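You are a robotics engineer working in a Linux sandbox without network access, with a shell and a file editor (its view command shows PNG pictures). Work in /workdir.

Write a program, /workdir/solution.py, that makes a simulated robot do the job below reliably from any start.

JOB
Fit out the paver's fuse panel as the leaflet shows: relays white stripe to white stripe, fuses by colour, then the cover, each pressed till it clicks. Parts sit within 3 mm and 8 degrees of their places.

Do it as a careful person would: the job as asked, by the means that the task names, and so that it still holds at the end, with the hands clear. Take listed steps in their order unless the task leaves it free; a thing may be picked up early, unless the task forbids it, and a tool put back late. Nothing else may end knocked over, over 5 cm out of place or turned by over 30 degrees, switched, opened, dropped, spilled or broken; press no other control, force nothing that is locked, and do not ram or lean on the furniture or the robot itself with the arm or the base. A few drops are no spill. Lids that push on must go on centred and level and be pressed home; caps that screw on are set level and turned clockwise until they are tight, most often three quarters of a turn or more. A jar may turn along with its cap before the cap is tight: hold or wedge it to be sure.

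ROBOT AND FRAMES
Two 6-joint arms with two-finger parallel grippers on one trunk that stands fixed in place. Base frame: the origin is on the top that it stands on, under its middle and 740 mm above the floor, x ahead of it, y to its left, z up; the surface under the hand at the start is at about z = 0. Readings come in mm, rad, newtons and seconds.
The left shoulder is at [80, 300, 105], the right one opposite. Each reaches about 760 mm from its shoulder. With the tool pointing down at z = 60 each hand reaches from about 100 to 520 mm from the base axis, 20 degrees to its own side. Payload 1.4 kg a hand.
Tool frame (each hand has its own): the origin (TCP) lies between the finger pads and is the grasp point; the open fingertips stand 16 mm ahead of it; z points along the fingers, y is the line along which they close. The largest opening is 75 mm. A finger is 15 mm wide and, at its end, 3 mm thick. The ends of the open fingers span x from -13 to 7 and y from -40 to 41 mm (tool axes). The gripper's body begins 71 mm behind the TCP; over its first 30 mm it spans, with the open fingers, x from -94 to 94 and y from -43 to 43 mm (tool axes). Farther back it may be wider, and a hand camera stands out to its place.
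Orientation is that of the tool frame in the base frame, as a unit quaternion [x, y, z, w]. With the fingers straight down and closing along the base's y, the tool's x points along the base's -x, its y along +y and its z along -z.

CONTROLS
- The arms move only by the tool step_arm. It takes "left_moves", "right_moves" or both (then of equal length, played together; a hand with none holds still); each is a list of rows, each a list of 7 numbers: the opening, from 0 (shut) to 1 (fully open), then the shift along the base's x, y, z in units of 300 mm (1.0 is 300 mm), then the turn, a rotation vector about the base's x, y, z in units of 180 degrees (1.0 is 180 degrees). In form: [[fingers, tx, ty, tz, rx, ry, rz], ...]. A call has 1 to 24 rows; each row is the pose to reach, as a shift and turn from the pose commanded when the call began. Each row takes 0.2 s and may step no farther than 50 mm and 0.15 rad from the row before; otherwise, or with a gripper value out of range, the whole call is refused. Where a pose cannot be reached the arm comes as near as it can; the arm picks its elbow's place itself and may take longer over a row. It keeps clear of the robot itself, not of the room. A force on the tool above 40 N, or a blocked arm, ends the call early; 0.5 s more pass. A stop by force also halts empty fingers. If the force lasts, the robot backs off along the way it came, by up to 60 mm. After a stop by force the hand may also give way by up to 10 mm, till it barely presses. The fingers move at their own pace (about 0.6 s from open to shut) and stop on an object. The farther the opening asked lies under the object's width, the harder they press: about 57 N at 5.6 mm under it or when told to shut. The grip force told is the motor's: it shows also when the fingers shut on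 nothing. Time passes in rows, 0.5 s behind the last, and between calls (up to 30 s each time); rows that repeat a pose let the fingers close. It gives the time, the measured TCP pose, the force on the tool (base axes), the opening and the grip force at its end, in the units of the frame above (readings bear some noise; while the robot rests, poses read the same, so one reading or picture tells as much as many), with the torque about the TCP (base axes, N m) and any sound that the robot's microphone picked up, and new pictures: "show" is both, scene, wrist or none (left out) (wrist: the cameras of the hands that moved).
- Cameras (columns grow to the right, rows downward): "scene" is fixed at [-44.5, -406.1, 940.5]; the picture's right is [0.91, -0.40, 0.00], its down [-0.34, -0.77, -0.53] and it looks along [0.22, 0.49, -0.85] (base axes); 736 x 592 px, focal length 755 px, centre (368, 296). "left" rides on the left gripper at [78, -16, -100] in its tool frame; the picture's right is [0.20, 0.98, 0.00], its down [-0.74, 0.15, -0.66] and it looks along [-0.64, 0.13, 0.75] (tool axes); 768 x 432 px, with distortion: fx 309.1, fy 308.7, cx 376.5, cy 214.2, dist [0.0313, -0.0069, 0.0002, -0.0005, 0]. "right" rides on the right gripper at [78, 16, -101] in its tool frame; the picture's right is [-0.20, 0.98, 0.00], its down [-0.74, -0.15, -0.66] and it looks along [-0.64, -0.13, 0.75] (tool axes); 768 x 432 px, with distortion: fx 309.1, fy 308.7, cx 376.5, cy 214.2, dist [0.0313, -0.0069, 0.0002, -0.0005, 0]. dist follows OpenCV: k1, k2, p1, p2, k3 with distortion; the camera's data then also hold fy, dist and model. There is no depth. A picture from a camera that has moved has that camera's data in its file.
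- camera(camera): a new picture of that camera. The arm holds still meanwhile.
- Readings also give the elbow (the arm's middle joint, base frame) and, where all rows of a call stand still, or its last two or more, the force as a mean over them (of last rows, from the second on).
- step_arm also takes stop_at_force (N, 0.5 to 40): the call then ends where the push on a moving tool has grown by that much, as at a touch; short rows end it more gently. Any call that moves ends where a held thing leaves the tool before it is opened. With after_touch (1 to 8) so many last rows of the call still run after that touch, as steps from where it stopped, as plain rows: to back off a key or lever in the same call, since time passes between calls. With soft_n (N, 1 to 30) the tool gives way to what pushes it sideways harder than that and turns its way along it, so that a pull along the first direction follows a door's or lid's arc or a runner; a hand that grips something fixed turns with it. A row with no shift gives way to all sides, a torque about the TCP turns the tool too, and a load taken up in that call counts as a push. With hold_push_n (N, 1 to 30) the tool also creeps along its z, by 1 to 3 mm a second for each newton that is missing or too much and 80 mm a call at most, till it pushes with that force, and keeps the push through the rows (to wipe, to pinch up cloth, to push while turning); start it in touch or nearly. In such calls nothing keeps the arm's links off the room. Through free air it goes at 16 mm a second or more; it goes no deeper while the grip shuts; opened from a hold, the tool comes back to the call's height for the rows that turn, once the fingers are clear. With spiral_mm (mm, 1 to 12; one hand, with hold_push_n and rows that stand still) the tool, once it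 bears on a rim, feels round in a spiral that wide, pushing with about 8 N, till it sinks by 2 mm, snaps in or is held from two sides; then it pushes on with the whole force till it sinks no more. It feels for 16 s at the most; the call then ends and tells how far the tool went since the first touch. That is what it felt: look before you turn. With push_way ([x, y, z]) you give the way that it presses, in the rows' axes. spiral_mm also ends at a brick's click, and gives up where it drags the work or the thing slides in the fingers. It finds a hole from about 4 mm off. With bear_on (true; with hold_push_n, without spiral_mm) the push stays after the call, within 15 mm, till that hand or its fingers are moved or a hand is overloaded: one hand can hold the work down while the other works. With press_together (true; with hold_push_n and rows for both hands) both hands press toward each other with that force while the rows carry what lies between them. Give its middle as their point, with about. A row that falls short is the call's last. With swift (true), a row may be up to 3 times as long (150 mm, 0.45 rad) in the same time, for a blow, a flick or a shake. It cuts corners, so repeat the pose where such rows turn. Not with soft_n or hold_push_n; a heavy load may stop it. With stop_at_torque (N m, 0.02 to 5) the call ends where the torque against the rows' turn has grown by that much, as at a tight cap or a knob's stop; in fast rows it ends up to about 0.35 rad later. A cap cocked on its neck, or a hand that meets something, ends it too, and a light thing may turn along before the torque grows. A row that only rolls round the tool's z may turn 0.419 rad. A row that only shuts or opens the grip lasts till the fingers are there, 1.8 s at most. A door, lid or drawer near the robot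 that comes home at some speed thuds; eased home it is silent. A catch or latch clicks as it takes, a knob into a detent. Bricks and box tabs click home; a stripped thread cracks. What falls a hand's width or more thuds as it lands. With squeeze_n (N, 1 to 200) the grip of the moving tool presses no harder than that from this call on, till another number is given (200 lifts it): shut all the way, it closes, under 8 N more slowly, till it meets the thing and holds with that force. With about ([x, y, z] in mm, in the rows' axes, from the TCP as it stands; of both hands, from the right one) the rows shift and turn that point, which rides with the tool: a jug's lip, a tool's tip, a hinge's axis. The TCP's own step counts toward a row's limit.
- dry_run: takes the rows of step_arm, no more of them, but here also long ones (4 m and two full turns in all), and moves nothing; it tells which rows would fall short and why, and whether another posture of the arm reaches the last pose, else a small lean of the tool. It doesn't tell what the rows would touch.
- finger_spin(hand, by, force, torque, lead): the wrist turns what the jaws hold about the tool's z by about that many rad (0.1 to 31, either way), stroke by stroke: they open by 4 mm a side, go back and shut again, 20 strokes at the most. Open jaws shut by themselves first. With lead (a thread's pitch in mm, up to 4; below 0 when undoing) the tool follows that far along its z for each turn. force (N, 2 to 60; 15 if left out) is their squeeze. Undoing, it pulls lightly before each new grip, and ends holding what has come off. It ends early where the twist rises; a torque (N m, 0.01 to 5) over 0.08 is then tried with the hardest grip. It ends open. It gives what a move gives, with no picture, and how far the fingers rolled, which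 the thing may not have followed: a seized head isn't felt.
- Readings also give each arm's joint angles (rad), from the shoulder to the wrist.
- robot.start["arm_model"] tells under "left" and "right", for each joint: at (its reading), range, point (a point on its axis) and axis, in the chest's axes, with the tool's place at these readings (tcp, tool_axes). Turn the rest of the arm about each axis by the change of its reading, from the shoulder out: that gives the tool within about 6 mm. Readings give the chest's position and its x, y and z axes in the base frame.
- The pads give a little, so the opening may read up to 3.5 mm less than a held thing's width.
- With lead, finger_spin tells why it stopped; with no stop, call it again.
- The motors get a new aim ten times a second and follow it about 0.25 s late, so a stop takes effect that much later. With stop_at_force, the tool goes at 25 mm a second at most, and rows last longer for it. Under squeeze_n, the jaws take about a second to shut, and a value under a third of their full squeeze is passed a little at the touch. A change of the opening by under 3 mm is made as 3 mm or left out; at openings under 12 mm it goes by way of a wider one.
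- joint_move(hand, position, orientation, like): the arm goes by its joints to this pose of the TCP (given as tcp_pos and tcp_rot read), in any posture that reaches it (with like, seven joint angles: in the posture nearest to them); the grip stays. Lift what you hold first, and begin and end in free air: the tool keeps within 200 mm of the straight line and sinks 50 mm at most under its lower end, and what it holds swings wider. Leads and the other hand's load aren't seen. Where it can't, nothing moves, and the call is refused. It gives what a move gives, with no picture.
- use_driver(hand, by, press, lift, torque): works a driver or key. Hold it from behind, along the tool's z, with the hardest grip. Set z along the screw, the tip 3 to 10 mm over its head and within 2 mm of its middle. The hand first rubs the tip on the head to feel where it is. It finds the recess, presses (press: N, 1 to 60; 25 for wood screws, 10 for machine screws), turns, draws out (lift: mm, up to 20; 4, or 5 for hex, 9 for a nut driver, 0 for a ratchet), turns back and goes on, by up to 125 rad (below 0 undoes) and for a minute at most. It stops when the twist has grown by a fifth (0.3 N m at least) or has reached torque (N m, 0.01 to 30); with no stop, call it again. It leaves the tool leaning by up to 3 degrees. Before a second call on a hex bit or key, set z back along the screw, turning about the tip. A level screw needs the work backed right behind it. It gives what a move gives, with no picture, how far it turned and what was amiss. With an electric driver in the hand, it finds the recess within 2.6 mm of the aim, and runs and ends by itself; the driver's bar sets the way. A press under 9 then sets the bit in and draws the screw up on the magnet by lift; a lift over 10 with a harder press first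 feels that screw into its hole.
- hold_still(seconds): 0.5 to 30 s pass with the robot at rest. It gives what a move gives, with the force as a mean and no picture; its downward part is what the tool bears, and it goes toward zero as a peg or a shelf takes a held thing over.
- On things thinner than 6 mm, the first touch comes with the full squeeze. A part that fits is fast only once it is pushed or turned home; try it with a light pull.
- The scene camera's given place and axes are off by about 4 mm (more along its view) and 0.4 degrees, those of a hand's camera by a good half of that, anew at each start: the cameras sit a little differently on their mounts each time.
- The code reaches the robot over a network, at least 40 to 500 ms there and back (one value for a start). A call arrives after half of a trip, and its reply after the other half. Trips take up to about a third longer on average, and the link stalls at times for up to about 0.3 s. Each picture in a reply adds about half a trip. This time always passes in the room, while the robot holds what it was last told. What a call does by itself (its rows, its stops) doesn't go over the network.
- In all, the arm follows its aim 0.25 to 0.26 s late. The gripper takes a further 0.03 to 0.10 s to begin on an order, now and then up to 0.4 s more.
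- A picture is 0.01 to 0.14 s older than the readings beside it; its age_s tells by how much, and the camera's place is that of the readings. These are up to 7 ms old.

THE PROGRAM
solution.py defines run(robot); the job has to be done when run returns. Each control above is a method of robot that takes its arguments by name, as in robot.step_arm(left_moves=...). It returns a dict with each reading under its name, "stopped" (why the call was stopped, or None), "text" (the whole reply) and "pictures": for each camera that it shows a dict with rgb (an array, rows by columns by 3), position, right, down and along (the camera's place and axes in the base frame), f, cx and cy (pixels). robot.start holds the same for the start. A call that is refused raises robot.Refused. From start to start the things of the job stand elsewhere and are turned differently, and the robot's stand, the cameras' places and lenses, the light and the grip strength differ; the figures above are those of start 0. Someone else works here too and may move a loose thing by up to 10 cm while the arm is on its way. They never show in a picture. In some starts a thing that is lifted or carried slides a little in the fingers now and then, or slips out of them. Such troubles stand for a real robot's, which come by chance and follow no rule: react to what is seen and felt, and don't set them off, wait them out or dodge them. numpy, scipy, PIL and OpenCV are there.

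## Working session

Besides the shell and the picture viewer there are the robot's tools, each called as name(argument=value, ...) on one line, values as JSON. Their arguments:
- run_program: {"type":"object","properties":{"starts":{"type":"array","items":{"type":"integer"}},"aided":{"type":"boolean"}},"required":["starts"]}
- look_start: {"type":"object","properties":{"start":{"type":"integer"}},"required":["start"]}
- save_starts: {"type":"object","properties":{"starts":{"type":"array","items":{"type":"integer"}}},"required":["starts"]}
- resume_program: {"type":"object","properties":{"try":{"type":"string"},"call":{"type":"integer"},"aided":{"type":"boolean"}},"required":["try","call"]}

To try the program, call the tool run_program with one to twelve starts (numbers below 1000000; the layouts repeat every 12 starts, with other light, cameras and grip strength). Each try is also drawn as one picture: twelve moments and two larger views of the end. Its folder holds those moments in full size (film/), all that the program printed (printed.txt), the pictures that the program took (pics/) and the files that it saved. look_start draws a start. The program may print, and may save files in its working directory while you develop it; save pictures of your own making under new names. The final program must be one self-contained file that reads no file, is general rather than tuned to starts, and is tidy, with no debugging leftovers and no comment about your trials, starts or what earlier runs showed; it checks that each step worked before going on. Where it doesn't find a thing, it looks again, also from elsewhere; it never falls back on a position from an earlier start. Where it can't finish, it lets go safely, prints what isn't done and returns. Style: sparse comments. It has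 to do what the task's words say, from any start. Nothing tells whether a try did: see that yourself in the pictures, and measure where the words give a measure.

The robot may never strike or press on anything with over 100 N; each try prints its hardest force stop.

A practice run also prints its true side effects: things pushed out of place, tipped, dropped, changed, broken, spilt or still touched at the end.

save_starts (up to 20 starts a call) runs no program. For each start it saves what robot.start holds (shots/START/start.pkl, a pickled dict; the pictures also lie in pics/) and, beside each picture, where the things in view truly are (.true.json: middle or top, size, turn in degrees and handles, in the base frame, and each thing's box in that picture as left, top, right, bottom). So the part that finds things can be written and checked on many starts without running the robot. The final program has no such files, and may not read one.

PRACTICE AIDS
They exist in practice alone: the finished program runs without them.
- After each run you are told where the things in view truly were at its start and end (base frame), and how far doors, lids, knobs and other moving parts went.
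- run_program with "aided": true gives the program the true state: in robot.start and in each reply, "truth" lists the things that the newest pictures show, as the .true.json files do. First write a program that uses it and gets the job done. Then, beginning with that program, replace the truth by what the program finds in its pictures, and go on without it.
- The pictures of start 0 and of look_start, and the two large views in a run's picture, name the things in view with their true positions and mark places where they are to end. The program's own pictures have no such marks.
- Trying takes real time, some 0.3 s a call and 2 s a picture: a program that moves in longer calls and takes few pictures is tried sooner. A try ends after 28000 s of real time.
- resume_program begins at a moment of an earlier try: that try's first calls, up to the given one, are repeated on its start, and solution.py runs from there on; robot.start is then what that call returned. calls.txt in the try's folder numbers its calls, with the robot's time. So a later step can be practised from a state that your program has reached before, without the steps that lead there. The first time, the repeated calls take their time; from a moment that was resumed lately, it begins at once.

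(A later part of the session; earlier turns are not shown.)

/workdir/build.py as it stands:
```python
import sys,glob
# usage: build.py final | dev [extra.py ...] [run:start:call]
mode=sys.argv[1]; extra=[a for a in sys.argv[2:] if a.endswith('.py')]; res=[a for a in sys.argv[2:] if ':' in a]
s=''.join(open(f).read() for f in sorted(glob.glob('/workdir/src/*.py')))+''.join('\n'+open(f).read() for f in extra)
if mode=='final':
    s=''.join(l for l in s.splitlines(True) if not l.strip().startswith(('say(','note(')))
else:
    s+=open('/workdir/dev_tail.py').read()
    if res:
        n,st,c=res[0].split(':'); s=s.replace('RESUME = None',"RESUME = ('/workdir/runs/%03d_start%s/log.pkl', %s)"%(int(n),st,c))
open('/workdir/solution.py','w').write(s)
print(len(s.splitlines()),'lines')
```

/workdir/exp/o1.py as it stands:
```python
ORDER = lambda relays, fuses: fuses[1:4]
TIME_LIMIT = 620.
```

```bash
cd /workdir && cat src/j_work.py
```

```text
# ---------------------------------------------------------------- the work

# Heights over its seat at which a part meets the panel, and under which it has entered.
MOUTH = {FUSE: 12.4, RELAY: 10., COVER: 8.}
ENTERED = {FUSE: 10.3, RELAY: 8.5, COVER: 4.5}
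PUSHES = {FUSE: (4, 8, 11, 14, 17, 20), RELAY: (5, 10, 15, 19, 23, 27, 31), COVER: (4, 9, 13, 17, 21, 25, 29)}
FEELS = [(0, 0), (0, 0), (0, 1.4), (0, -1.4)]
FINGERTIPS = (-1.5, 0, 16)
PIVOT_LEAD = 10.
TIME_LIMIT = 5000.


def spaced(reach, step):
    return step * np.arange(-(reach // step), reach // step + 1)


class Fitter(Finder):
    """Carries out the steps, and checks each of them."""

    def holder(self, part):
        return next((arm for arm in self.arms if arm.part is part), None)

    def search(self, part):
        """Looks for a part round where it was last known, then all over the table."""
        first = len(self.views)
        for distance in (200, 240, 280) if part.near is not None else ():
            with contextlib.suppress(Trouble):
                self.close_up(part.near, self.views[first:], distance)
            if len(self.views) > first + 1:
                self.find([part], self.views[first:])
            if part.pose is not None:
                return
        self.survey()
        self.find([part], self.views[first:])
        if part.pose is None:
            raise Trouble('it is nowhere to be seen')

    def recheck(self, part, view):
        """Updates the pose of a part that should lie where it did; gives how far it has changed."""
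        shape, before = part.shape, part.pose
        evidence = [Evidence(view, shape, part.colour, part.middle(), 25)]
        odd, turn = apart(shape, before, nearest_rest(shape, before)) > 1, 200 / shape.radius
        pose, _ = fit_near(evidence, before, shape.middle, np.eye(3), [spaced(6, 3)] * 2 + [[0]] * 3 + [spaced(2.1 * turn, turn)],
                           (1.5, 1.5, odd, 2 * odd, 2 * odd, turn / 3))
        outline, filled, shown = quality(evidence, pose)
        say('recheck', part.name, apart(shape, before, pose), np.array([outline, filled, shown]), audit(part, pose))
        note(fit=(part.name, pose), before=before)
        confirmed = part.near is not None and norm(part.near - part.middle()) < 6
        if shown > .25 and (outline < (.3 if confirmed else .55) or filled < .4):
            part.near, part.pose = part.middle(), None
            return np.inf
        part.place(pose if shown > .25 else before)
        return apart(shape, before, part.pose)

    def measure(self, arm, touching=False):
        """Updates how a part lies between the fingers; gives how far that has changed."""
        part, shape, before = arm.part, arm.part.shape, arm.part.held
        view = copy.copy(arm.view() if touching else self.look(arm))
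        view.blind, hand, turn = np.zeros_like(view.blind), arm.pose(), min(6., 200 / shape.radius)
        view.hide(apply(hand, hand_pieces(0)[2]), 2)
        expected = before
        if abs(before[1, 2]) > .9 and shape is FUSE:
            expected = shift(0, before[1, 2] * (arm.width + .7) / 2 - before[1, 3]) @ before
        elif not -4 < arm.width - span(shape, before) < 3:
            raise Trouble('it has slipped')
        evidence = [Evidence(view, shape, part.colour, apply(hand @ before, shape.middle), 40)]
        near, far = (fit_near(evidence, hand @ expected, apply(inv(expected), PAD), hand[:3, :3],
                              [shifts, [0], shifts, [0], spaced(swing * turn, turn), [0]], (1.5, .5, 1.5, .7, turn / 1.5, .7), count)
                     for shifts, swing, count in ((spaced(6, 2), 2, 3), (spaced(12, 3), 20 if shape is FUSE else 6, 6)))
        pose = far[0] if far[1] > 1.06 * near[1] else near[0]
        outline, filled, _ = quality(evidence, pose)
        say('measure', part.name, apart(shape, before, inv(hand) @ pose), 'lean %.0f' % lean(inv(hand) @ pose), (inv(hand) @ pose)[:3, 3].round(1), np.array([outline, filled, far[1] / near[1]]), audit(part, pose))
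        note(fit=(part.name, pose), hand=hand, before=before, pose=view.pose)
        if outline < .35:
            raise Trouble('it has slipped')
        part.held = inv(hand) @ pose
        return apart(shape, before, part.held)

    def hover(self, arm, T, show='wrist'):
        self.travel(arm, arm.solve(raised(T, HOVER), 1.), hold=3, show=show)

    def carry(self, arm, T):
        """Brings the held part over a pose of the tool; tells whether it has stayed as it was in the fingers."""
        self.hover(arm, T)
        return self.measure(arm) < 6

    def descend(self, arm, T, heights, tip=FINGERTIPS, **options):
        for height in heights:
            goal = raised(T, height)
            arm.slide(goal, 8.)
            if apply(arm.pose(), tip)[2] - apply(goal, tip)[2] > 6:
                raise Trouble('something is in the way')
            arm.settle(goal, tip, **options)
            say('  down', height, gap(arm.pose() @ shift(*tip), goal @ shift(*tip)) * [1, 1, 1, 57, 57, 57])

    def rise(self, arm, **options):
        arm.slide(raised(arm.pose(), HOVER), 10., **options)

    def release(self, arm, pose, spare):
        part = arm.part
        part.pose, part.held, arm.part = pose, None, None
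        arm.grip(min(arm.width + spare, 75.))
        self.rise(arm)

    def take(self, part, arm, goal):
        grip, opening = goal
        arm.opening = opening / 75
        self.hover(arm, part.pose @ grip.tool)
        if self.recheck(part, self.look(arm)) > 6:
            return
        T = part.pose @ grip.tool
        self.descend(arm, T, (26, 13), within=1.2, tries=2)
        self.descend(arm, T, (0,), within=1., tries=3)
        off = np.clip(apply(inv(arm.pose()) @ T, PAD) - PAD, -6, 6) * (1, 0, 1)
        arm.grip(0, 6)
        say('gripped', arm.width, grip.span)
        if not -(15 if grip.span > 30 and part.shape is FUSE else 4) < arm.width - grip.span < 2.5:
            arm.grip(opening)
            raise Trouble('the fingers missed it')
        part.pose, part.held, arm.part = None, shift(*off) @ grip.held, part
        self.rise(arm)

    def lower_and_release(self, part, arm, T):
        self.descend(arm, T, (16, 4), apply(part.held, part.shape.middle), within=2., tries=1)
        arm.slide(raised(T, -1.5), 2.)
        self.release(arm, nearest_rest(part.shape, arm.pose() @ part.held), 16)

    def set_down(self, part, arm, pose):
        if self.carry(arm, pose @ inv(part.held)):
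            self.lower_and_release(part, arm, pose @ inv(part.held))

    def pivot(self, part, arm, y):
        """Lets a loosely held fuse swing down; the soft arm has to lead its path to get the push."""
        if self.carry(arm, shift(PIVOT_GAP) @ pivot_path(part.held, y)[0]):
            path = pivot_path(part.held, y)
            self.descend(arm, shift(PIVOT_GAP) @ path[0], (12, 0), apply(part.held, (0, 0, FUSE.bottom)), within=1.5, tries=2)
            arm.grip(0, squeeze=2)
            arm.follow([shift(x) @ path[0] for x in np.linspace(PIVOT_GAP, -PIVOT_LEAD, 5)[1:]]
                       + [shift(-PIVOT_LEAD) @ T for T in path[1:]])
            say('  pivoted', gap(arm.pose(), path[-1]) * [1, 1, 1, 57, 57, 57], arm.reply[arm.name + '_finger_force'])
            arm.grip(0)
            part.held = pivoted(part.held)
            arm.slide(shift(6, 0, HOVER) @ arm.pose(), 10., hold=3, show='wrist')
            self.measure(arm)

    def bear_down(self, arm, T, tip, forces, entered=np.inf):
        """Pushes harder and harder till there is a click, but stops early above the height `entered`."""
        clicks = arm.clicks
        with contextlib.suppress(Trouble):
            for force in forces:
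                arm.push(T, tip, force, hold=2)
                say('  push', force, gap(arm.pose() @ shift(*tip), T @ shift(*tip)) * [1, 1, 1, 57, 57, 57], arm.reply.get('heard'))
                if arm.clicks > clicks or force > 7 and apply(arm.pose(), tip)[2] - apply(T, tip)[2] > entered:
                    break
        arm.push(T, tip, 1.)

    def insert(self, part, arm, seat):
        shape, mouth = part.shape, MOUTH[part.shape]
        if not self.carry(arm, seat @ inv(part.held)):
            return

        def line_up(heights, **options):
            T, tip = shift(*feel) @ seat @ inv(part.held), apply(part.held, (0, 0, shape.bottom))
            self.descend(arm, T, heights, tip, lever=max(50., 1.6 * shape.radius), **options)
            return T, tip

        for attempt, feel in enumerate(FEELS):
            line_up((mouth + 5,) if attempt else (mouth + 18, mouth + 5), within=1.5, tries=2)
            arm.send([], 2, 'wrist')
            if self.measure(arm) > 6:
                return self.rise(arm)
            T, tip = line_up((mouth + 2.5,), within=.55, tries=12)
            clicks = arm.clicks
            arm.slide(raised(T, mouth - 3), 2.)
            self.bear_down(arm, T, tip, PUSHES[shape], np.inf if attempt % 2 else ENTERED[shape] - 1)
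            part.fitted = arm.clicks > clicks
            if not part.fitted:
                self.measure(arm, touching=True)
            miss = gap(arm.pose() @ part.held, seat)
            say('inserted', part.fitted, miss * [1, 1, 1, 57, 57, 57])
            if part.fitted or miss[2] < ENTERED[shape] - 1 and norm(miss[:2]) < 4:
                self.release(arm, seat if part.fitted else raised(seat, miss[2]), 17 if shape is COVER else 8)
                return None if part.fitted else self.press(part, arm, T, seat)
            arm.slide(raised(arm.pose(), 8), 4.)
        raise Trouble('it will not go in')

    def press(self, part, arm, T, seat):
        """Presses a part that has entered its place home with the shut fingers."""
        top, clicks = frame(T[:3, :3], seat[:3, 3]) @ shift(*-np.array(FINGERTIPS)), arm.clicks
        arm.grip(0)
        self.descend(arm, top, (MOUTH[part.shape] + 3,), within=.8, tries=6)
        arm.slide(raised(top, max(part.pose[2, 3] - seat[2, 3], 0) - 1), 3.)
        self.bear_down(arm, top, FINGERTIPS, (5, 10, 15, 20, 25, 29, 33))
        part.fitted = arm.clicks > clicks
        say('pressed', part.fitted, gap(arm.pose(), top))
        self.rise(arm)
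        if not part.fitted:
            raise Trouble('it did not click')
        part.pose = seat

    def put_away(self, arm):
        """Gets rid of a held part on a free spot, where it can be looked for."""
        part = arm.part
        for _ in range(3):
            step = Plan(self, part).anywhere(arm)
            if step.kind and arm.part:
                part.failures.append((arm, step.tool))
                with contextlib.suppress(Trouble):
                    self.hover(arm, step.tool, None)
                    self.lower_and_release(part, arm, step.tool)

    def recover(self, arm, trouble):
        """Finds out whether a hand still has its part, and gets it into free air."""
        part = arm.part
        if part:
            with contextlib.suppress(Trouble):
                arm.grip(0)
            if arm.width < 3.5:
                part.near, part.held, arm.part = arm.pose()[:3, 3] * (1, 1, 0), None, None
        if arm.pose()[2, 3] < 100:
            with contextlib.suppress(Trouble):
                self.rise(arm)
        if arm.part and 'slipped' in str(trouble):
            self.put_away(arm)

    def work_on(self, part):
        """Takes step after step with one part, till it is fitted or has given trouble too often."""
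        troubles = 0
        for _ in range(16):
            if part.fitted or troubles > 2 or max(arm.reply['time_s'] for arm in self.arms) > TIME_LIMIT:
                break
            step = NO_WAY
            try:
                if part.pose is None and part.held is None:
                    self.search(part)
                step = Plan(self, part).next_step(self.holder(part))
                if step.kind is None:
                    part.near, part.pose = part.near if part.pose is None else part.middle(), None
                    raise Trouble('there is no way to bring it to its place')
                say('==', part.name, step.kind, step.arm.name, float(step.cost), step.tool[:3, 3].round(), 'tilt %.0f' % angle(step.tool[:3, 2], -UP), 't=%d' % step.arm.reply['time_s'])
                getattr(self, step.kind)(part, step.arm, step.goal)
            except Trouble as trouble:
                print(f'{part.name}: {trouble}')
                troubles += 1
                if step.kind:
                    part.failures.append((step.arm, step.tool))
                    self.recover(step.arm, trouble)
        if self.holder(part):
            self.put_away(self.holder(part))

    def do_job(self):
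        self.locate_panel()
        self.survey()
        self.find_fixtures()
        self.find(self.parts, self.views)
        say('found', [(part.name[:3], part.pose is not None and audit(part, part.pose)) for part in self.parts])
        relays, fuses, cover = ([part for part in self.parts if part.shape is shape] for shape in (RELAY, FUSE, COVER))
        for part in ORDER(relays, fuses):
            self.work_on(part)
        if all(part.fitted for part in relays + fuses):
            for part in cover * 2:
                self.work_on(part)


def run(robot):
    fitter = Fitter(robot)
    fitter.parts = ([Part(RELAY, *place) for place in zip(SOCKET_COLOURS, SOCKET_Y)]
                    + [Part(FUSE, *place) for place in zip(SLOT_COLOURS, SLOT_Y)] + [Part(COVER, 'dark')])
    note(fitter=watch(fitter))
    try:
        fitter.do_job()
    except Trouble as trouble:
        print(trouble)
    for arm in fitter.arms:
        with contextlib.suppress(Trouble):
            fitter.park(arm)
    missing = [part.name for part in fitter.parts if not part.fitted]
    print('Not fitted: ' + ', '.join(missing) if missing else 'The panel is fitted out.')
```

```bash
cd /workdir && python3 build.py dev exp/o1.py && python3 -c "import ast;ast.parse(open('solution.py').read())" && cp -r src src_ctx5
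```

```text
2002 lines
```

run_program(starts=[36,37,38,39,40,41,42,43,44,45,46,47], aided=true)

```text
start 36: the program ran to its end; ended at 424 s after 241 calls; force stops 0; side effects: none; picture: runs/019_start36/film.png
truly, at the start (base frame, mm): orange fuse middle [333.0, -101.0, 4.0], turned 75.0 degrees; yellow fuse middle [88.0, 98.0, 4.0], turned 103.0 degrees; green fuse middle [171.0, 84.0, 4.0], turned 107.0 degrees; blue fuse middle [198.0, -138.0, 22.0], turned 61.0 degrees; green fuse middle [81.0, 10.0, 4.0], turned -13.0 degrees; red fuse middle [124.0, -186.0, 4.0], turned 117.0 degrees; grey relay middle [232.0, 326.0, 14.0], turned -12.0 degrees; brown relay middle [219.0, 159.0, 14.0], turned 79.0 degrees; grey relay middle [135.0, 174.0, 14.0], turned 84.0 degrees; fuse panel cover middle [240.0, 436.0, 18.0], turned 8.0 degrees; terminals box middle [665.0, -330.0, 30.0], turned -95.0 degrees; fuse panel leaflet middle [535.0, -21.0, 133.0], turned -96.0 degrees; contact cleaner can middle [665.0, 650.0, 99.0], turned -70.0 degrees
truly, at the end (base frame, mm): orange fuse middle [333.0, -101.0, 4.0], turned 75.0 degrees; yellow fuse middle [329.0, 116.0, 41.0], turned 90.0 degrees; green fuse middle [329.0, 97.0, 41.0], turned 90.0 degrees; blue fuse middle [329.0, 78.0, 41.0], turned 90.0 degrees; green fuse middle [81.0, 10.0, 4.0], turned -13.0 degrees; red fuse middle [124.0, -186.0, 4.0], turned 117.0 degrees; grey relay middle [232.0, 326.0, 14.0], turned -12.0 degrees; brown relay middle [219.0, 159.0, 14.0], turned 79.0 degrees; grey relay middle [135.0, 174.0, 14.0], turned 84.0 degrees; fuse panel cover middle [240.0, 436.0, 18.0], turned 8.0 degrees
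Not fitted: grey relay, brown relay, grey relay, orange fuse, green fuse, red fuse, cover

calls 242 pics 44 cpu 54

start 37: the program ran to its end; ended at 477 s after 247 calls; force stops 0; side effects: none; picture: runs/019_start37/film.png
truly, at the start (base frame, mm): orange fuse middle [383.0, -180.0, 4.0], turned -166.0 degrees; yellow fuse middle [142.0, -49.0, 4.0], turned -50.0 degrees; green fuse middle [256.0, -83.0, 4.0], turned -177.0 degrees; blue fuse middle [314.0, -337.0, 4.0], turned -130.0 degrees; green fuse middle [147.0, -157.0, 4.0], turned 161.0 degrees; red fuse middle [176.0, -267.0, 4.0], turned 89.0 degrees; grey relay middle [183.0, 190.0, 14.0], turned -57.0 degrees; brown relay middle [77.0, 54.0, 14.0], turned 61.0 degrees; grey relay middle [187.0, 57.0, 14.0], turned -147.0 degrees; fuse panel cover middle [387.0, 391.0, 18.0], turned 58.0 degrees; terminals box middle [665.0, -430.0, 30.0], turned -95.0 degrees; fuse panel leaflet middle [578.0, 20.0, 133.0], turned -84.0 degrees; contact cleaner can middle [665.0, 550.0, 99.0], turned -70.0 degrees
truly, at the end (base frame, mm): orange fuse middle [383.0, -180.0, 4.0], turned -166.0 degrees; yellow fuse middle [329.0, 16.0, 41.0], turned -90.0 degrees; green fuse middle [256.0, -83.0, 4.0], turned -177.0 degrees; blue fuse middle [329.0, -22.0, 41.0], turned -90.0 degrees; green fuse middle [329.0, -3.0, 41.0], turned -90.0 degrees; red fuse middle [176.0, -267.0, 4.0], turned 89.0 degrees; brown relay middle [77.0, 54.0, 14.0], turned 61.0 degrees; grey relay middle [187.0, 57.0, 14.0], turned -147.0 degrees; fuse panel cover middle [387.0, 391.0, 18.0], turned 58.0 degrees
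Not fitted: grey relay, brown relay, grey relay, orange fuse, green fuse, red fuse, cover

calls 248 pics 46 cpu 42

start 38: the program ran to its end; ended at 606 s after 541 calls; force stops 0; side effects: none; picture: runs/019_start38/film.png
truly, at the start (base frame, mm): orange fuse middle [215.0, -106.0, 22.0], turned -90.0 degrees; yellow fuse middle [255.0, -65.0, 4.0], turned -101.0 degrees; green fuse middle [103.0, -62.0, 4.0], turned 96.0 degrees; blue fuse middle [27.0, -175.0, 4.0], turned 49.0 degrees; green fuse middle [303.0, -222.0, 4.0], turned 35.0 degrees; red fuse middle [143.0, -172.0, 4.0], turned -84.0 degrees; grey relay middle [176.0, 208.0, 14.0], turned -14.0 degrees; brown relay middle [141.0, -8.0, 14.0], turned -2.0 degrees; grey relay middle [237.0, 142.0, 14.0], turned -165.0 degrees; fuse panel cover middle [393.0, 310.0, 18.0], turned -28.0 degrees; fuse panel leaflet middle [535.0, -32.0, 133.0], turned -110.0 degrees; contact cleaner can middle [665.0, 550.0, 99.0], turned -70.0 degrees; terminals box middle [665.0, -430.0, 30.0], turned -95.0 degrees
truly, at the end (base frame, mm): orange fuse middle [215.0, -106.0, 22.0], turned -90.0 degrees; yellow fuse middle [329.0, 16.0, 41.0], turned 90.0 degrees; green fuse middle [329.0, -3.0, 41.0], turned 90.0 degrees; blue fuse middle [27.0, -175.0, 4.0], turned 49.0 degrees; green fuse middle [303.0, -222.0, 4.0], turned 35.0 degrees; red fuse middle [143.0, -172.0, 4.0], turned -84.0 degrees; grey relay middle [176.0, 208.0, 14.0], turned -14.0 degrees; brown relay middle [141.0, -8.0, 14.0], turned -2.0 degrees; grey relay middle [237.0, 142.0, 14.0], turned -165.0 degrees; fuse panel cover middle [393.0, 310.0, 18.0], turned -28.0 degrees
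Not fitted: grey relay, brown relay, grey relay, orange fuse, blue fuse, green fuse, red fuse, cover

calls 542 pics 52 cpu 98

start 39: the program ran to its end; ended at 484 s after 300 calls; force stops 0; side effects: none; picture: runs/019_start39/film.png
truly, at the start (base frame, mm): orange fuse middle [134.0, 233.0, 4.0], turned 19.0 degrees; yellow fuse middle [211.0, 270.0, 4.0], turned -102.0 degrees; green fuse middle [272.0, 122.0, 4.0], turned 47.0 degrees; blue fuse middle [87.0, 165.0, 4.0], turned -175.0 degrees; green fuse middle [216.0, 25.0, 4.0], turned -143.0 degrees; red fuse middle [296.0, -35.0, 4.0], turned -105.0 degrees; grey relay middle [346.0, 442.0, 14.0], turned 118.0 degrees; brown relay middle [294.0, 322.0, 14.0], turned 5.0 degrees; grey relay middle [416.0, 317.0, 14.0], turned 38.0 degrees; fuse panel cover middle [631.0, 313.0, 18.0], turned -46.0 degrees; terminals box middle [308.0, -421.0, 30.0], turned -140.0 degrees; fuse panel leaflet middle [571.0, -21.0, 133.0], turned -134.0 degrees
truly, at the end (base frame, mm): orange fuse middle [134.0, 233.0, 4.0], turned 19.0 degrees; yellow fuse middle [386.0, 132.0, 41.0], turned -135.0 degrees; green fuse middle [372.0, 118.0, 41.0], turned -135.0 degrees; blue fuse middle [359.0, 105.0, 41.0], turned -135.0 degrees; green fuse middle [216.0, 25.0, 4.0], turned -143.0 degrees; red fuse middle [296.0, -35.0, 4.0], turned -105.0 degrees; grey relay middle [346.0, 442.0, 14.0], turned 118.0 degrees; brown relay middle [294.0, 322.0, 14.0], turned 5.0 degrees; grey relay middle [416.0, 317.0, 14.0], turned 38.0 degrees; fuse panel cover middle [631.0, 313.0, 18.0], turned -46.0 degrees; terminals box middle [308.0, -421.0, 30.0], turned -140.0 degrees
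Not fitted: grey relay, brown relay, grey relay, orange fuse, green fuse, red fuse, cover

calls 301 pics 51 cpu 67

start 40: the program ran to its end; ended at 617 s after 382 calls; force stops 0; side effects: none; picture: runs/019_start40/film.png
truly, at the start (base frame, mm): orange fuse middle [170.0, -19.0, 4.0], turned -77.0 degrees; yellow fuse middle [61.0, 83.0, 4.0], turned -84.0 degrees; green fuse middle [215.0, 32.0, 22.0], turned -90.0 degrees; green fuse middle [83.0, -48.0, 4.0], turned -91.0 degrees; red fuse middle [282.0, -145.0, 4.0], turned -112.0 degrees; grey relay middle [214.0, 290.0, 14.0], turned -161.0 degrees; brown relay middle [114.0, 197.0, 14.0], turned -143.0 degrees; grey relay middle [159.0, 115.0, 14.0], turned 58.0 degrees; fuse panel cover middle [287.0, 442.0, 18.0], turned -155.0 degrees; fuse panel leaflet middle [548.0, 59.0, 133.0], turned -77.0 degrees; terminals box middle [665.0, -330.0, 30.0], turned -95.0 degrees; contact cleaner can middle [665.0, 650.0, 99.0], turned -70.0 degrees
truly, at the end (base frame, mm): orange fuse middle [170.0, -19.0, 4.0], turned -77.0 degrees; yellow fuse middle [329.0, 116.0, 41.0], turned 90.0 degrees; green fuse middle [215.0, 32.0, 22.0], turned -90.0 degrees; blue fuse middle [329.0, 78.0, 41.0], turned 90.0 degrees; green fuse middle [329.0, 97.0, 41.0], turned 90.0 degrees; red fuse middle [282.0, -145.0, 4.0], turned -112.0 degrees; grey relay middle [214.0, 290.0, 14.0], turned -161.0 degrees; brown relay middle [114.0, 197.0, 14.0], turned -143.0 degrees; grey relay middle [159.0, 115.0, 14.0], turned 58.0 degrees; fuse panel cover middle [287.0, 442.0, 18.0], turned -155.0 degrees
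Not fitted: grey relay, brown relay, grey relay, orange fuse, green fuse, red fuse, cover

calls 383 pics 66 cpu 62

start 41: the program ran to its end; ended at 20 s after 11 calls; force stops 0; side effects: none; picture: runs/019_start41/film.png
truly, at the start (base frame, mm): orange fuse middle [271.0, -392.0, 4.0], turned -41.0 degrees; yellow fuse middle [324.0, -338.0, 4.0], turned -103.0 degrees; green fuse middle [387.0, -363.0, 4.0], turned 179.0 degrees; blue fuse middle [570.0, -290.0, 4.0], turned 74.0 degrees; green fuse middle [443.0, -458.0, 4.0], turned 29.0 degrees; red fuse middle [541.0, -355.0, 4.0], turned 41.0 degrees; grey relay middle [172.0, -49.0, 14.0], turned 13.0 degrees; brown relay middle [331.0, -226.0, 14.0], turned 128.0 degrees; grey relay middle [214.0, -178.0, 14.0], turned -76.0 degrees; fuse panel cover middle [293.0, 143.0, 18.0], turned -28.0 degrees; contact cleaner can middle [293.0, 435.0, 99.0], turned -25.0 degrees; fuse panel leaflet middle [605.0, -63.0, 133.0], turned -49.0 degrees
truly, at the end (base frame, mm): orange fuse middle [271.0, -392.0, 4.0], turned -41.0 degrees; yellow fuse middle [324.0, -338.0, 4.0], turned -103.0 degrees; green fuse middle [387.0, -363.0, 4.0], turned 179.0 degrees; blue fuse middle [570.0, -290.0, 4.0], turned 74.0 degrees; green fuse middle [443.0, -458.0, 4.0], turned 29.0 degrees; red fuse middle [541.0, -355.0, 4.0], turned 41.0 degrees; grey relay middle [172.0, -49.0, 14.0], turned 13.0 degrees; brown relay middle [331.0, -226.0, 14.0], turned 128.0 degrees; grey relay middle [214.0, -178.0, 14.0], turned -76.0 degrees; fuse panel cover middle [293.0, 143.0, 18.0], turned -28.0 degrees; contact cleaner can middle [293.0, 435.0, 99.0], turned -25.0 degrees; penetrating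 oil can middle [-11.0, 739.0, 99.0], turned -45.0 degrees
Not fitted: grey relay, brown relay, grey relay, orange fuse, yellow fuse, green fuse, blue fuse, green fuse, red fuse, cover

calls 12 pics 3 cpu 1

start 42: the program ran to its end; ended at 440 s after 245 calls; force stops 0; side effects: none; picture: runs/019_start42/film.png
truly, at the start (base frame, mm): orange fuse middle [73.0, 59.0, 4.0], turned -47.0 degrees; yellow fuse middle [256.0, 62.0, 4.0], turned -106.0 degrees; green fuse middle [148.0, 70.0, 4.0], turned -165.0 degrees; blue fuse middle [202.0, -172.0, 5.0], turned -102.0 degrees; green fuse middle [66.0, -49.0, 4.0], turned 80.0 degrees; red fuse middle [120.0, -40.0, 4.0], turned 110.0 degrees; grey relay middle [218.0, 220.0, 14.0], turned 169.0 degrees; brown relay middle [170.0, 149.0, 14.0], turned -24.0 degrees; grey relay middle [150.0, 223.0, 14.0], turned 61.0 degrees; fuse panel cover middle [393.0, 443.0, 18.0], turned 14.0 degrees; fuse panel leaflet middle [524.0, 55.0, 133.0], turned -94.0 degrees; terminals box middle [665.0, -330.0, 30.0], turned -95.0 degrees; contact cleaner can middle [665.0, 650.0, 99.0], turned -70.0 degrees
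truly, at the end (base frame, mm): orange fuse middle [73.0, 59.0, 4.0], turned -47.0 degrees; yellow fuse middle [330.0, 116.0, 41.0], turned 90.0 degrees; green fuse middle [330.0, 97.0, 41.0], turned 90.0 degrees; blue fuse middle [330.0, 78.0, 41.0], turned 90.0 degrees; green fuse middle [66.0, -49.0, 4.0], turned 80.0 degrees; red fuse middle [120.0, -40.0, 4.0], turned 110.0 degrees; grey relay middle [218.0, 220.0, 14.0], turned 169.0 degrees; brown relay middle [170.0, 149.0, 14.0], turned -24.0 degrees; grey relay middle [150.0, 223.0, 14.0], turned 61.0 degrees; fuse panel cover middle [393.0, 443.0, 18.0], turned 14.0 degrees
Not fitted: grey relay, brown relay, grey relay, orange fuse, green fuse, red fuse, cover

calls 246 pics 48 cpu 48

start 43: the program ran to its end; ended at 523 s after 272 calls; force stops 0; side effects: none; picture: runs/019_start43/film.png
truly, at the start (base frame, mm): orange fuse middle [336.0, -168.0, 4.0], turned -81.0 degrees; yellow fuse middle [261.0, -44.0, 8.0], turned 156.0 degrees; green fuse middle [97.0, 3.0, 4.0], turned 55.0 degrees; blue fuse middle [222.0, -275.0, 5.0], turned -80.0 degrees; green fuse middle [138.0, -109.0, 4.0], turned -12.0 degrees; red fuse middle [287.0, -222.0, 4.0], turned 173.0 degrees; grey relay middle [151.0, 182.0, 14.0], turned -132.0 degrees; brown relay middle [133.0, 80.0, 14.0], turned 147.0 degrees; grey relay middle [214.0, 141.0, 14.0], turned 139.0 degrees; fuse panel cover middle [322.0, 383.0, 18.0], turned -50.0 degrees; fuse panel leaflet middle [551.0, 57.0, 133.0], turned -91.0 degrees; terminals box middle [665.0, -430.0, 30.0], turned -95.0 degrees; contact cleaner can middle [665.0, 550.0, 99.0], turned -70.0 degrees
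truly, at the end (base frame, mm): orange fuse middle [336.0, -168.0, 4.0], turned -81.0 degrees; yellow fuse middle [329.0, 16.0, 41.0], turned 90.0 degrees; green fuse middle [97.0, 3.0, 4.0], turned 55.0 degrees; blue fuse middle [330.0, -22.0, 41.0], turned -90.0 degrees; green fuse middle [330.0, -3.0, 41.0], turned 90.0 degrees; red fuse middle [287.0, -222.0, 4.0], turned 173.0 degrees; grey relay middle [151.0, 182.0, 14.0], turned -132.0 degrees; brown relay middle [133.0, 80.0, 14.0], turned 147.0 degrees; grey relay middle [214.0, 141.0, 14.0], turned 139.0 degrees; fuse panel cover middle [322.0, 383.0, 18.0], turned -50.0 degrees
Not fitted: grey relay, brown relay, grey relay, orange fuse, green fuse, red fuse, cover

calls 273 pics 50 cpu 44

start 44: the program ran to its end; ended at 648 s after 306 calls; force stops 0; side effects: none; picture: runs/019_start44/film.png
truly, at the start (base frame, mm): orange fuse middle [145.0, -91.0, 4.0], turned 70.0 degrees; yellow fuse middle [149.0, 60.0, 4.0], turned -170.0 degrees; green fuse middle [261.0, -51.0, 9.0], turned 136.0 degrees; blue fuse middle [317.0, -184.0, 4.0], turned -155.0 degrees; green fuse middle [258.0, -115.0, 4.0], turned -172.0 degrees; red fuse middle [133.0, -171.0, 4.0], turned 46.0 degrees; grey relay middle [232.0, 192.0, 14.0], turned -99.0 degrees; brown relay middle [215.0, 104.0, 14.0], turned -92.0 degrees; grey relay middle [150.0, 207.0, 14.0], turned 37.0 degrees; fuse panel cover middle [241.0, 354.0, 18.0], turned 143.0 degrees; fuse panel leaflet middle [541.0, 17.0, 133.0], turned -93.0 degrees; terminals box middle [665.0, -430.0, 30.0], turned -95.0 degrees; contact cleaner can middle [665.0, 550.0, 99.0], turned -70.0 degrees
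truly, at the end (base frame, mm): orange fuse middle [145.0, -91.0, 4.0], turned 70.0 degrees; yellow fuse middle [330.0, 16.0, 41.0], turned 90.0 degrees; green fuse middle [261.0, -51.0, 9.0], turned 136.0 degrees; blue fuse middle [26.0, 154.0, 4.0], turned -20.0 degrees; green fuse middle [329.0, -3.0, 41.0], turned 90.0 degrees; red fuse middle [133.0, -171.0, 4.0], turned 46.0 degrees; grey relay middle [232.0, 192.0, 14.0], turned -99.0 degrees; brown relay middle [215.0, 104.0, 14.0], turned -92.0 degrees; grey relay middle [150.0, 207.0, 14.0], turned 37.0 degrees; fuse panel cover middle [241.0, 354.0, 18.0], turned 143.0 degrees
TypeError: 'NoneType' object is not subscriptable

calls 307 pics 57 cpu 51

start 45: the program ran to its end; ended at 639 s after 412 calls; force stops 1, the hardest at 40 N; side effects: none; picture: runs/019_start45/film.png
truly, at the start (base frame, mm): orange fuse middle [258.0, -118.0, 10.0], turned 94.0 degrees; yellow fuse middle [130.0, -11.0, 4.0], turned -96.0 degrees; green fuse middle [68.0, -72.0, 4.0], turned -78.0 degrees; blue fuse middle [244.0, -361.0, 4.0], turned -54.0 degrees; green fuse middle [83.0, -107.0, 4.0], turned 48.0 degrees; red fuse middle [325.0, -270.0, 4.0], turned 43.0 degrees; grey relay middle [267.0, 222.0, 14.0], turned -76.0 degrees; brown relay middle [223.0, 53.0, 14.0], turned 148.0 degrees; grey relay middle [222.0, 156.0, 14.0], turned 133.0 degrees; fuse panel cover middle [455.0, 311.0, 18.0], turned 87.0 degrees; fuse panel leaflet middle [526.0, -85.0, 133.0], turned -87.0 degrees; terminals box middle [665.0, -480.0, 30.0], turned -95.0 degrees; contact cleaner can middle [665.0, 500.0, 99.0], turned -70.0 degrees
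truly, at the end (base frame, mm): orange fuse middle [258.0, -118.0, 10.0], turned 94.0 degrees; yellow fuse middle [330.0, -34.0, 41.0], turned -90.0 degrees; green fuse middle [330.0, -53.0, 41.0], turned 90.0 degrees; blue fuse middle [115.0, -47.0, 4.0], turned 165.0 degrees; green fuse middle [83.0, -107.0, 4.0], turned 48.0 degrees; red fuse middle [325.0, -270.0, 4.0], turned 43.0 degrees; brown relay middle [223.0, 53.0, 14.0], turned 148.0 degrees; grey relay middle [222.0, 156.0, 14.0], turned 133.0 degrees; fuse panel cover middle [455.0, 311.0, 18.0], turned 87.0 degrees; fuse panel leaflet middle [526.0, -85.0, 133.0], turned -87.0 degrees
TypeError: 'NoneType' object is not subscriptable

calls 413 pics 58 cpu 59

start 46: the program ran to its end; ended at 543 s after 255 calls; force stops 1, the hardest at 40 N; side effects: none; picture: runs/019_start46/film.png
truly, at the start (base frame, mm): orange fuse middle [114.0, -182.0, 4.0], turned 173.0 degrees; yellow fuse middle [254.0, -164.0, 4.0], turned -180.0 degrees; green fuse middle [158.0, -60.0, 4.0], turned -25.0 degrees; blue fuse middle [223.0, -404.0, 4.0], turned -156.0 degrees; green fuse middle [24.0, -154.0, 4.0], turned -149.0 degrees; red fuse middle [302.0, -275.0, 4.0], turned -166.0 degrees; grey relay middle [81.0, -45.0, 14.0], turned 126.0 degrees; brown relay middle [220.0, -38.0, 14.0], turned -125.0 degrees; grey relay middle [229.0, 28.0, 14.0], turned -33.0 degrees; fuse panel cover middle [399.0, 270.0, 18.0], turned 176.0 degrees; fuse panel leaflet middle [562.0, -131.0, 133.0], turned -96.0 degrees; contact cleaner can middle [665.0, 450.0, 99.0], turned -70.0 degrees; terminals box middle [665.0, -530.0, 30.0], turned -95.0 degrees
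truly, at the end (base frame, mm): orange fuse middle [114.0, -182.0, 4.0], turned 173.0 degrees; yellow fuse middle [329.0, -84.0, 41.0], turned -90.0 degrees; green fuse middle [329.0, -103.0, 41.0], turned -90.0 degrees; blue fuse middle [333.0, -139.0, 40.0], turned -94.0 degrees; green fuse middle [24.0, -154.0, 4.0], turned -149.0 degrees; red fuse middle [302.0, -275.0, 4.0], turned -166.0 degrees; grey relay middle [81.0, -45.0, 14.0], turned 126.0 degrees; brown relay middle [220.0, -38.0, 14.0], turned -125.0 degrees; grey relay middle [229.0, 28.0, 14.0], turned -33.0 degrees; fuse panel cover middle [399.0, 270.0, 18.0], turned 176.0 degrees
Not fitted: grey relay, brown relay, grey relay, orange fuse, blue fuse, green fuse, red fuse, cover

calls 256 pics 54 cpu 68

start 47: the program ran to its end; ended at 515 s after 300 calls; force stops 0; side effects: none; picture: runs/019_start47/film.png
truly, at the start (base frame, mm): orange fuse middle [291.0, -277.0, 4.0], turned 110.0 degrees; yellow fuse middle [102.0, -147.0, 4.0], turned 165.0 degrees; green fuse middle [215.0, -168.0, 22.0], turned -90.0 degrees; blue fuse middle [325.0, -387.0, 4.0], turned -156.0 degrees; green fuse middle [143.0, -248.0, 4.0], turned 26.0 degrees; grey relay middle [106.0, 80.0, 14.0], turned -121.0 degrees; brown relay middle [219.0, -22.0, 14.0], turned 114.0 degrees; grey relay middle [114.0, -55.0, 14.0], turned -52.0 degrees; fuse panel cover middle [259.0, 236.0, 18.0], turned 177.0 degrees; fuse panel leaflet middle [525.0, -165.0, 133.0], turned -100.0 degrees; contact cleaner can middle [665.0, 450.0, 99.0], turned -70.0 degrees; terminals box middle [665.0, -530.0, 30.0], turned -95.0 degrees
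truly, at the end (base frame, mm): orange fuse middle [291.0, -277.0, 4.0], turned 110.0 degrees; yellow fuse middle [330.0, -84.0, 41.0], turned -90.0 degrees; green fuse middle [215.0, -168.0, 22.0], turned -90.0 degrees; blue fuse middle [329.0, -122.0, 41.0], turned -90.0 degrees; green fuse middle [329.0, -103.0, 41.0], turned -90.0 degrees; grey relay middle [106.0, 80.0, 14.0], turned -121.0 degrees; brown relay middle [219.0, -22.0, 14.0], turned 114.0 degrees; grey relay middle [114.0, -55.0, 14.0], turned -52.0 degrees; fuse panel cover middle [259.0, 236.0, 18.0], turned 177.0 degrees
Not fitted: grey relay, brown relay, grey relay, orange fuse, green fuse, red fuse, cover

calls 301 pics 51 cpu 63
```

```bash
cd /workdir && for s in 36 37 38 39 40 41; do echo "#### $s"; grep -E "==|pivoted|inserted|pressed|STOPPED|REFUSED|found|^[a-zA-Z]" runs/019_start$s/say.txt | cut -c1-170; done
```

```text
#### 36
[84] found [('gre', 'err [ 0.  -0.2 -0.1] tilt 90/90'), ('bro', 'err [-0.2 -0.3 -0.1] tilt 90/90'), ('gre', 'err [-0.6  0.  -0.1] tilt 90/90'), ('ora', 'err [ 0.3 -0.1  0
[84] == yellow fuse take left 2.03 [-240.  -63.   18.] tilt 15 t=169
[101] == yellow fuse pivot left 0.78 [ 48. 100.  51.] tilt 55 t=222
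[114]   pivoted [ 2.52 -0.42  0.37 -0.39 -3.18 -0.16] 5.30
[116] == yellow fuse insert left 0.15 [ -1. -25.  67.] tilt 23 t=243
[135] inserted True [-0.76 -1.58 -0.79 -0.03  0.06 -0.29]
[137] == green fuse take left 4.74 [-161.  -67.   17.] tilt 2 t=272
[149] == green fuse set_down left 2.26 [-204.  -44.   19.] tilt 2 t=297
[160] == green fuse take left 0.45 [-198.  -56.   17.] tilt 0 t=308
[170] == green fuse pivot left 0.45 [ 47. 100.  55.] tilt 48 t=322
[187]   pivoted [ 1.8  -1.57  1.97 -0.   -2.95  0.12] 5.70
[189] == green fuse insert left 0.14 [  0. -46.  67.] tilt 15 t=345
[205] inserted True [-1.83 -1.26 -0.71  0.04  0.35 -0.32]
[207] == blue fuse take left 0.47 [-130. -285.   45.] tilt 15 t=372
[217] == blue fuse insert left 0.05 [  0. -68.  66.] tilt 14 t=388
[235] inserted True [-1.16 -0.26 -1.17  0.4   0.06 -0.31]
Not fitted: grey relay, brown relay, grey relay, orange fuse, green fuse, red fuse, cover
#### 37
[94] found [('gre', 'err [-0.1  0.9 -0.1] tilt 90/90'), ('bro', 'err [ 1.   0.2 -0.1] tilt 90/90'), ('gre', 'err [ 1.  -0.1 -0.1] tilt 90/90'), ('ora', 'err [-0.1 -0.3  0
[94] == yellow fuse take right 1.57 [-195.  -91.   18.] tilt 15 t=113
[117] == yellow fuse pivot right 0.84 [ 49. -50.  51.] tilt 55 t=264
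[124]   pivoted [-2.35  2.65  2.3   1.37 -2.2  -0.26] 4.50
[126] == yellow fuse insert right 0.03 [  0. -41.  69.] tilt 11 t=286
[147] inserted True [-0.97  0.12 -1.36 -0.14  0.14  0.05]
[149] == green fuse take right 1.20 [-170. -211.   17.] tilt 0 t=319
[168] == green fuse pivot right 0.94 [ 50. -50.  52.] tilt 48 t=341
[175]   pivoted [ 2.22  2.79  2.43  1.44 -2.9  -0.48] 5.50
[177] == green fuse insert right 0.21 [  1. -58.  67.] tilt 14 t=361
[197] inserted True [-1.65  0.75 -1.06 -0.15  0.35  0.14]
[199] == blue fuse take right 0.92 [  -8. -376.   17.] tilt 0 t=394
[211] == blue fuse pivot right 0.90 [ 47. -75.  55.] tilt 48 t=413
[220]   pivoted [-0.46  0.95  2.51  0.95 -2.53 -0.38] 4.70
[222] == blue fuse insert right 0.09 [ -0. -77.  70.] tilt 9 t=435
[241] inserted True [-1.11  1.04 -3.03  0.14  0.46  0.05]
Not fitted: grey relay, brown relay, grey relay, orange fuse, green fuse, red fuse, cover
#### 38
[84] found [('gre', 'err [-0.  -0.2 -0.1] tilt 90/90'), ('bro', 'err [-0.4 -0.2 -0.1] tilt 90/90'), ('gre', 'err [-0.3  0.  -0.1] tilt 90/90'), ('ora', 'err [-0.1 -0.4  0
[84] == yellow fuse take left 5.16 [ -78. -115.   17.] tilt 1 t=179
[98] == yellow fuse set_down left 2.12 [-116.   11.   22.] tilt 1 t=231
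[100] == yellow fuse set_down left 2.12 [-110.   11.   22.] tilt 2 t=237
[107] == yellow fuse take left 0.48 [-103.   10.   17.] tilt 0 t=248
[115] == yellow fuse pivot left 0.48 [ 46. -25.  54.] tilt 48 t=262
[121]   pivoted [ 0.14 -1.13  3.88 -0.96 -2.86  0.3 ] 5.20
[123] == yellow fuse insert left 0.05 [ -0. -26.  67.] tilt 16 t=279
[143] inserted True [-1.79 -0.09 -0.9   0.4   0.13 -0.29]
[145] == green fuse take left 0.53 [-226. -125.   17.] tilt 0 t=311
[162] == green fuse pivot left 0.48 [ 48. -50.  53.] tilt 48 t=327
[169]   pivoted [-1.27 -0.91  3.87 -1.09 -2.48  0.39] 5.80
[171] == green fuse insert left 0.39 [ -0. -43.  66.] tilt 16 t=348
[195] inserted True [-3.03 -1.39 -0.25  0.18  0.32 -0.26]
[197] == blue fuse take right 4.59 [-303. -225.   17.] tilt 0 t=99
blue fuse: there is no clear way
[274] == blue fuse take left 5.46 [-299. -221.   17.] tilt 43 t=392
[358] == blue fuse take left 5.32 [-299. -220.   17.] tilt 43 t=449
blue fuse: there is no way to bring it to its place
[526] == blue fuse take right 6.94 [-310. -219.   19.] tilt 24 t=496
blue fuse: there is no clear way
Not fitted: grey relay, brown relay, grey relay, orange fuse, blue fuse, green fuse, red fuse, cover
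#### 39
[92] found [('gre', 'err [-0.7 -0.1 -0.1] tilt 90/90'), ('bro', 'err [-0.  -0.2 -0.1] tilt 90/90'), ('gre', 'err [-0.6  0.5 -0.1] tilt 90/90'), ('ora', 'err [ 0.5 -0.6  0
[92] == yellow fuse take left 0.43 [-229.  -49.   17.] tilt 0 t=194
[113] == yellow fuse pivot left 0.40 [  46. -100.   55.] tilt 48 t=243
[121]   pivoted [ 0.52  0.92  2.8   0.22 -3.34 -0.1 ] 5.20
[123] == yellow fuse insert left 0.05 [ -1. -37.  69.] tilt 13 t=263
[136] inserted False [ 0.14 -1.24 10.87  0.99 -0.67  0.13]
[149] inserted True [-0.64  1.02 -1.95  0.22  0.31  0.05]
[151] == green fuse take left 5.35 [ -75. -121.   17.] tilt 0 t=300
[159] == green fuse set_down left 2.53 [-175.  186.   19.] tilt 0 t=321
[168] == green fuse take left 0.74 [-163.  193.   17.] tilt 0 t=336
[178] == green fuse pivot left 0.73 [  47. -100.   54.] tilt 48 t=351
[188]   pivoted [ 4.52  0.72  1.45  0.34 -3.81 -0.36] 6.00
[190] == green fuse insert left 0.13 [ -0. -60.  66.] tilt 20 t=373
[202] inserted True [-0.42 -0.42 -0.07  0.03  0.4   0.1 ]
[204] == blue fuse take left 1.64 [-224. -208.   19.] tilt 30 t=395
blue fuse: the left arm would come too near the robot
[229] == blue fuse take left 4.21 [-227. -211.   17.] tilt 0 t=403
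blue fuse: the left arm would come too near the robot
[256] == blue fuse take left 1.54 [-225. -210.   19.] tilt 15 t=416
[272] == blue fuse pivot left 0.62 [  48. -100.   59.] tilt 33 t=434
[279]   pivoted [ 0.83  0.71  0.92  0.19 -2.97 -0.15] 4.50
[281] == blue fuse insert left 0.06 [  0. -81.  71.] tilt 15 t=453
[294] inserted True [-0.63  0.62 -1.55  0.36  0.51 -0.1 ]
Not fitted: grey relay, brown relay, grey relay, orange fuse, green fuse, red fuse, cover
#### 40
[102] found [('gre', 'err [ 0.1  0.6 -0.1] tilt 90/90'), ('bro', 'err [ 0.   0.  -0.1] tilt 90/90'), ('gre', 'err [-0.1 -0.5 -0.1] tilt 90/90'), ('ora', 'err [-0.9  0.3  
[102] == yellow fuse take left 4.27 [-270.  -54.   18.] tilt 30 t=205
[125] == yellow fuse set_down left 2.28 [-136.   45.   20.] tilt 30 t=256
[138] == yellow fuse take left 0.44 [-137.   45.   17.] tilt 0 t=273
[153] == yellow fuse pivot left 0.44 [ 47. 100.  54.] tilt 48 t=289
[164]   pivoted [ 0.76 -0.66  1.42 -0.39 -2.92  0.18] 5.60
[166] == yellow fuse insert left 0.06 [ -1. -26.  69.] tilt 17 t=308
[184] inserted True [-0.48 -0.23 -0.3  -0.03  0.32 -0.07]
[186] == green fuse take left 4.51 [-248. -193.   17.] tilt 2 t=336
[206] == green fuse set_down left 2.09 [-109.   43.   22.] tilt 2 t=361
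[219] == green fuse take left 0.45 [-113.   34.   17.] tilt 0 t=377
[232] == green fuse pivot left 0.44 [ 46. 100.  54.] tilt 48 t=396
[241]   pivoted [-8.65 -0.33  0.65 -0.29 -0.53  0.28] 4.10
[243] == green fuse pivot left 0.41 [ 51. -76.  60.] tilt 13 t=415
[250]   pivoted [-1.66 -1.85  2.45 -0.68 -2.27  0.16] 5.10
[252] == green fuse insert left 0.18 [ -1. -47.  70.] tilt 6 t=434
[266] inserted False [ 0.62  1.54 14.89  7.11  0.48 -0.34]
[271] == green fuse insert left 0.33 [ -1. -50.  70.] tilt 3 t=460
[288] inserted False [ 0.48 -0.63 14.12 11.08  0.36 -0.24]
[299] inserted True [-0.22  0.79 -0.45  0.11  0.24 -0.15]
[301] == blue fuse take left 2.35 [-178. -349.   18.] tilt 30 t=497
[316] == blue fuse pivot left 1.29 [ 53. 100.  45.] tilt 55 t=513
[331]   pivoted [-8.   -0.63  1.23 -0.19 -0.56  0.11] 4.00
[333] == blue fuse pivot left 0.45 [44. 99. 57.] tilt 48 t=539
[344]   pivoted [ 1.64 -0.25  2.28 -0.27 -3.18  0.05] 5.70
[346] == blue fuse insert left 0.50 [ -1. -61.  70.] tilt 20 t=560
[353] == blue fuse set_down left 2.41 [ 70. 220.  41.] tilt 43 t=572
[357] == blue fuse insert left 0.66 [ -1. -59.  71.] tilt 21 t=579
[376] inserted True [-0.48 -1.43 -0.78 -0.41  0.21 -0.13]
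Not fitted: grey relay, brown relay, grey relay, orange fuse, green fuse, red fuse, cover
#### 41
  [6] STOPPED stopped in row 19 (left hand): the arm was blocked; the commanded pose is now the measured one
the left arm stopped: stopped in row 19 (left hand): the arm was blocked; the commanded pose is now the measured one
  [9] STOPPED stopped in row 4 (left hand): the arm was blocked; the commanded pose is now the measured one
Not fitted: grey relay, brown relay, grey relay, orange fuse, yellow fuse, green fuse, blue fuse, green fuse, red fuse, cover
```

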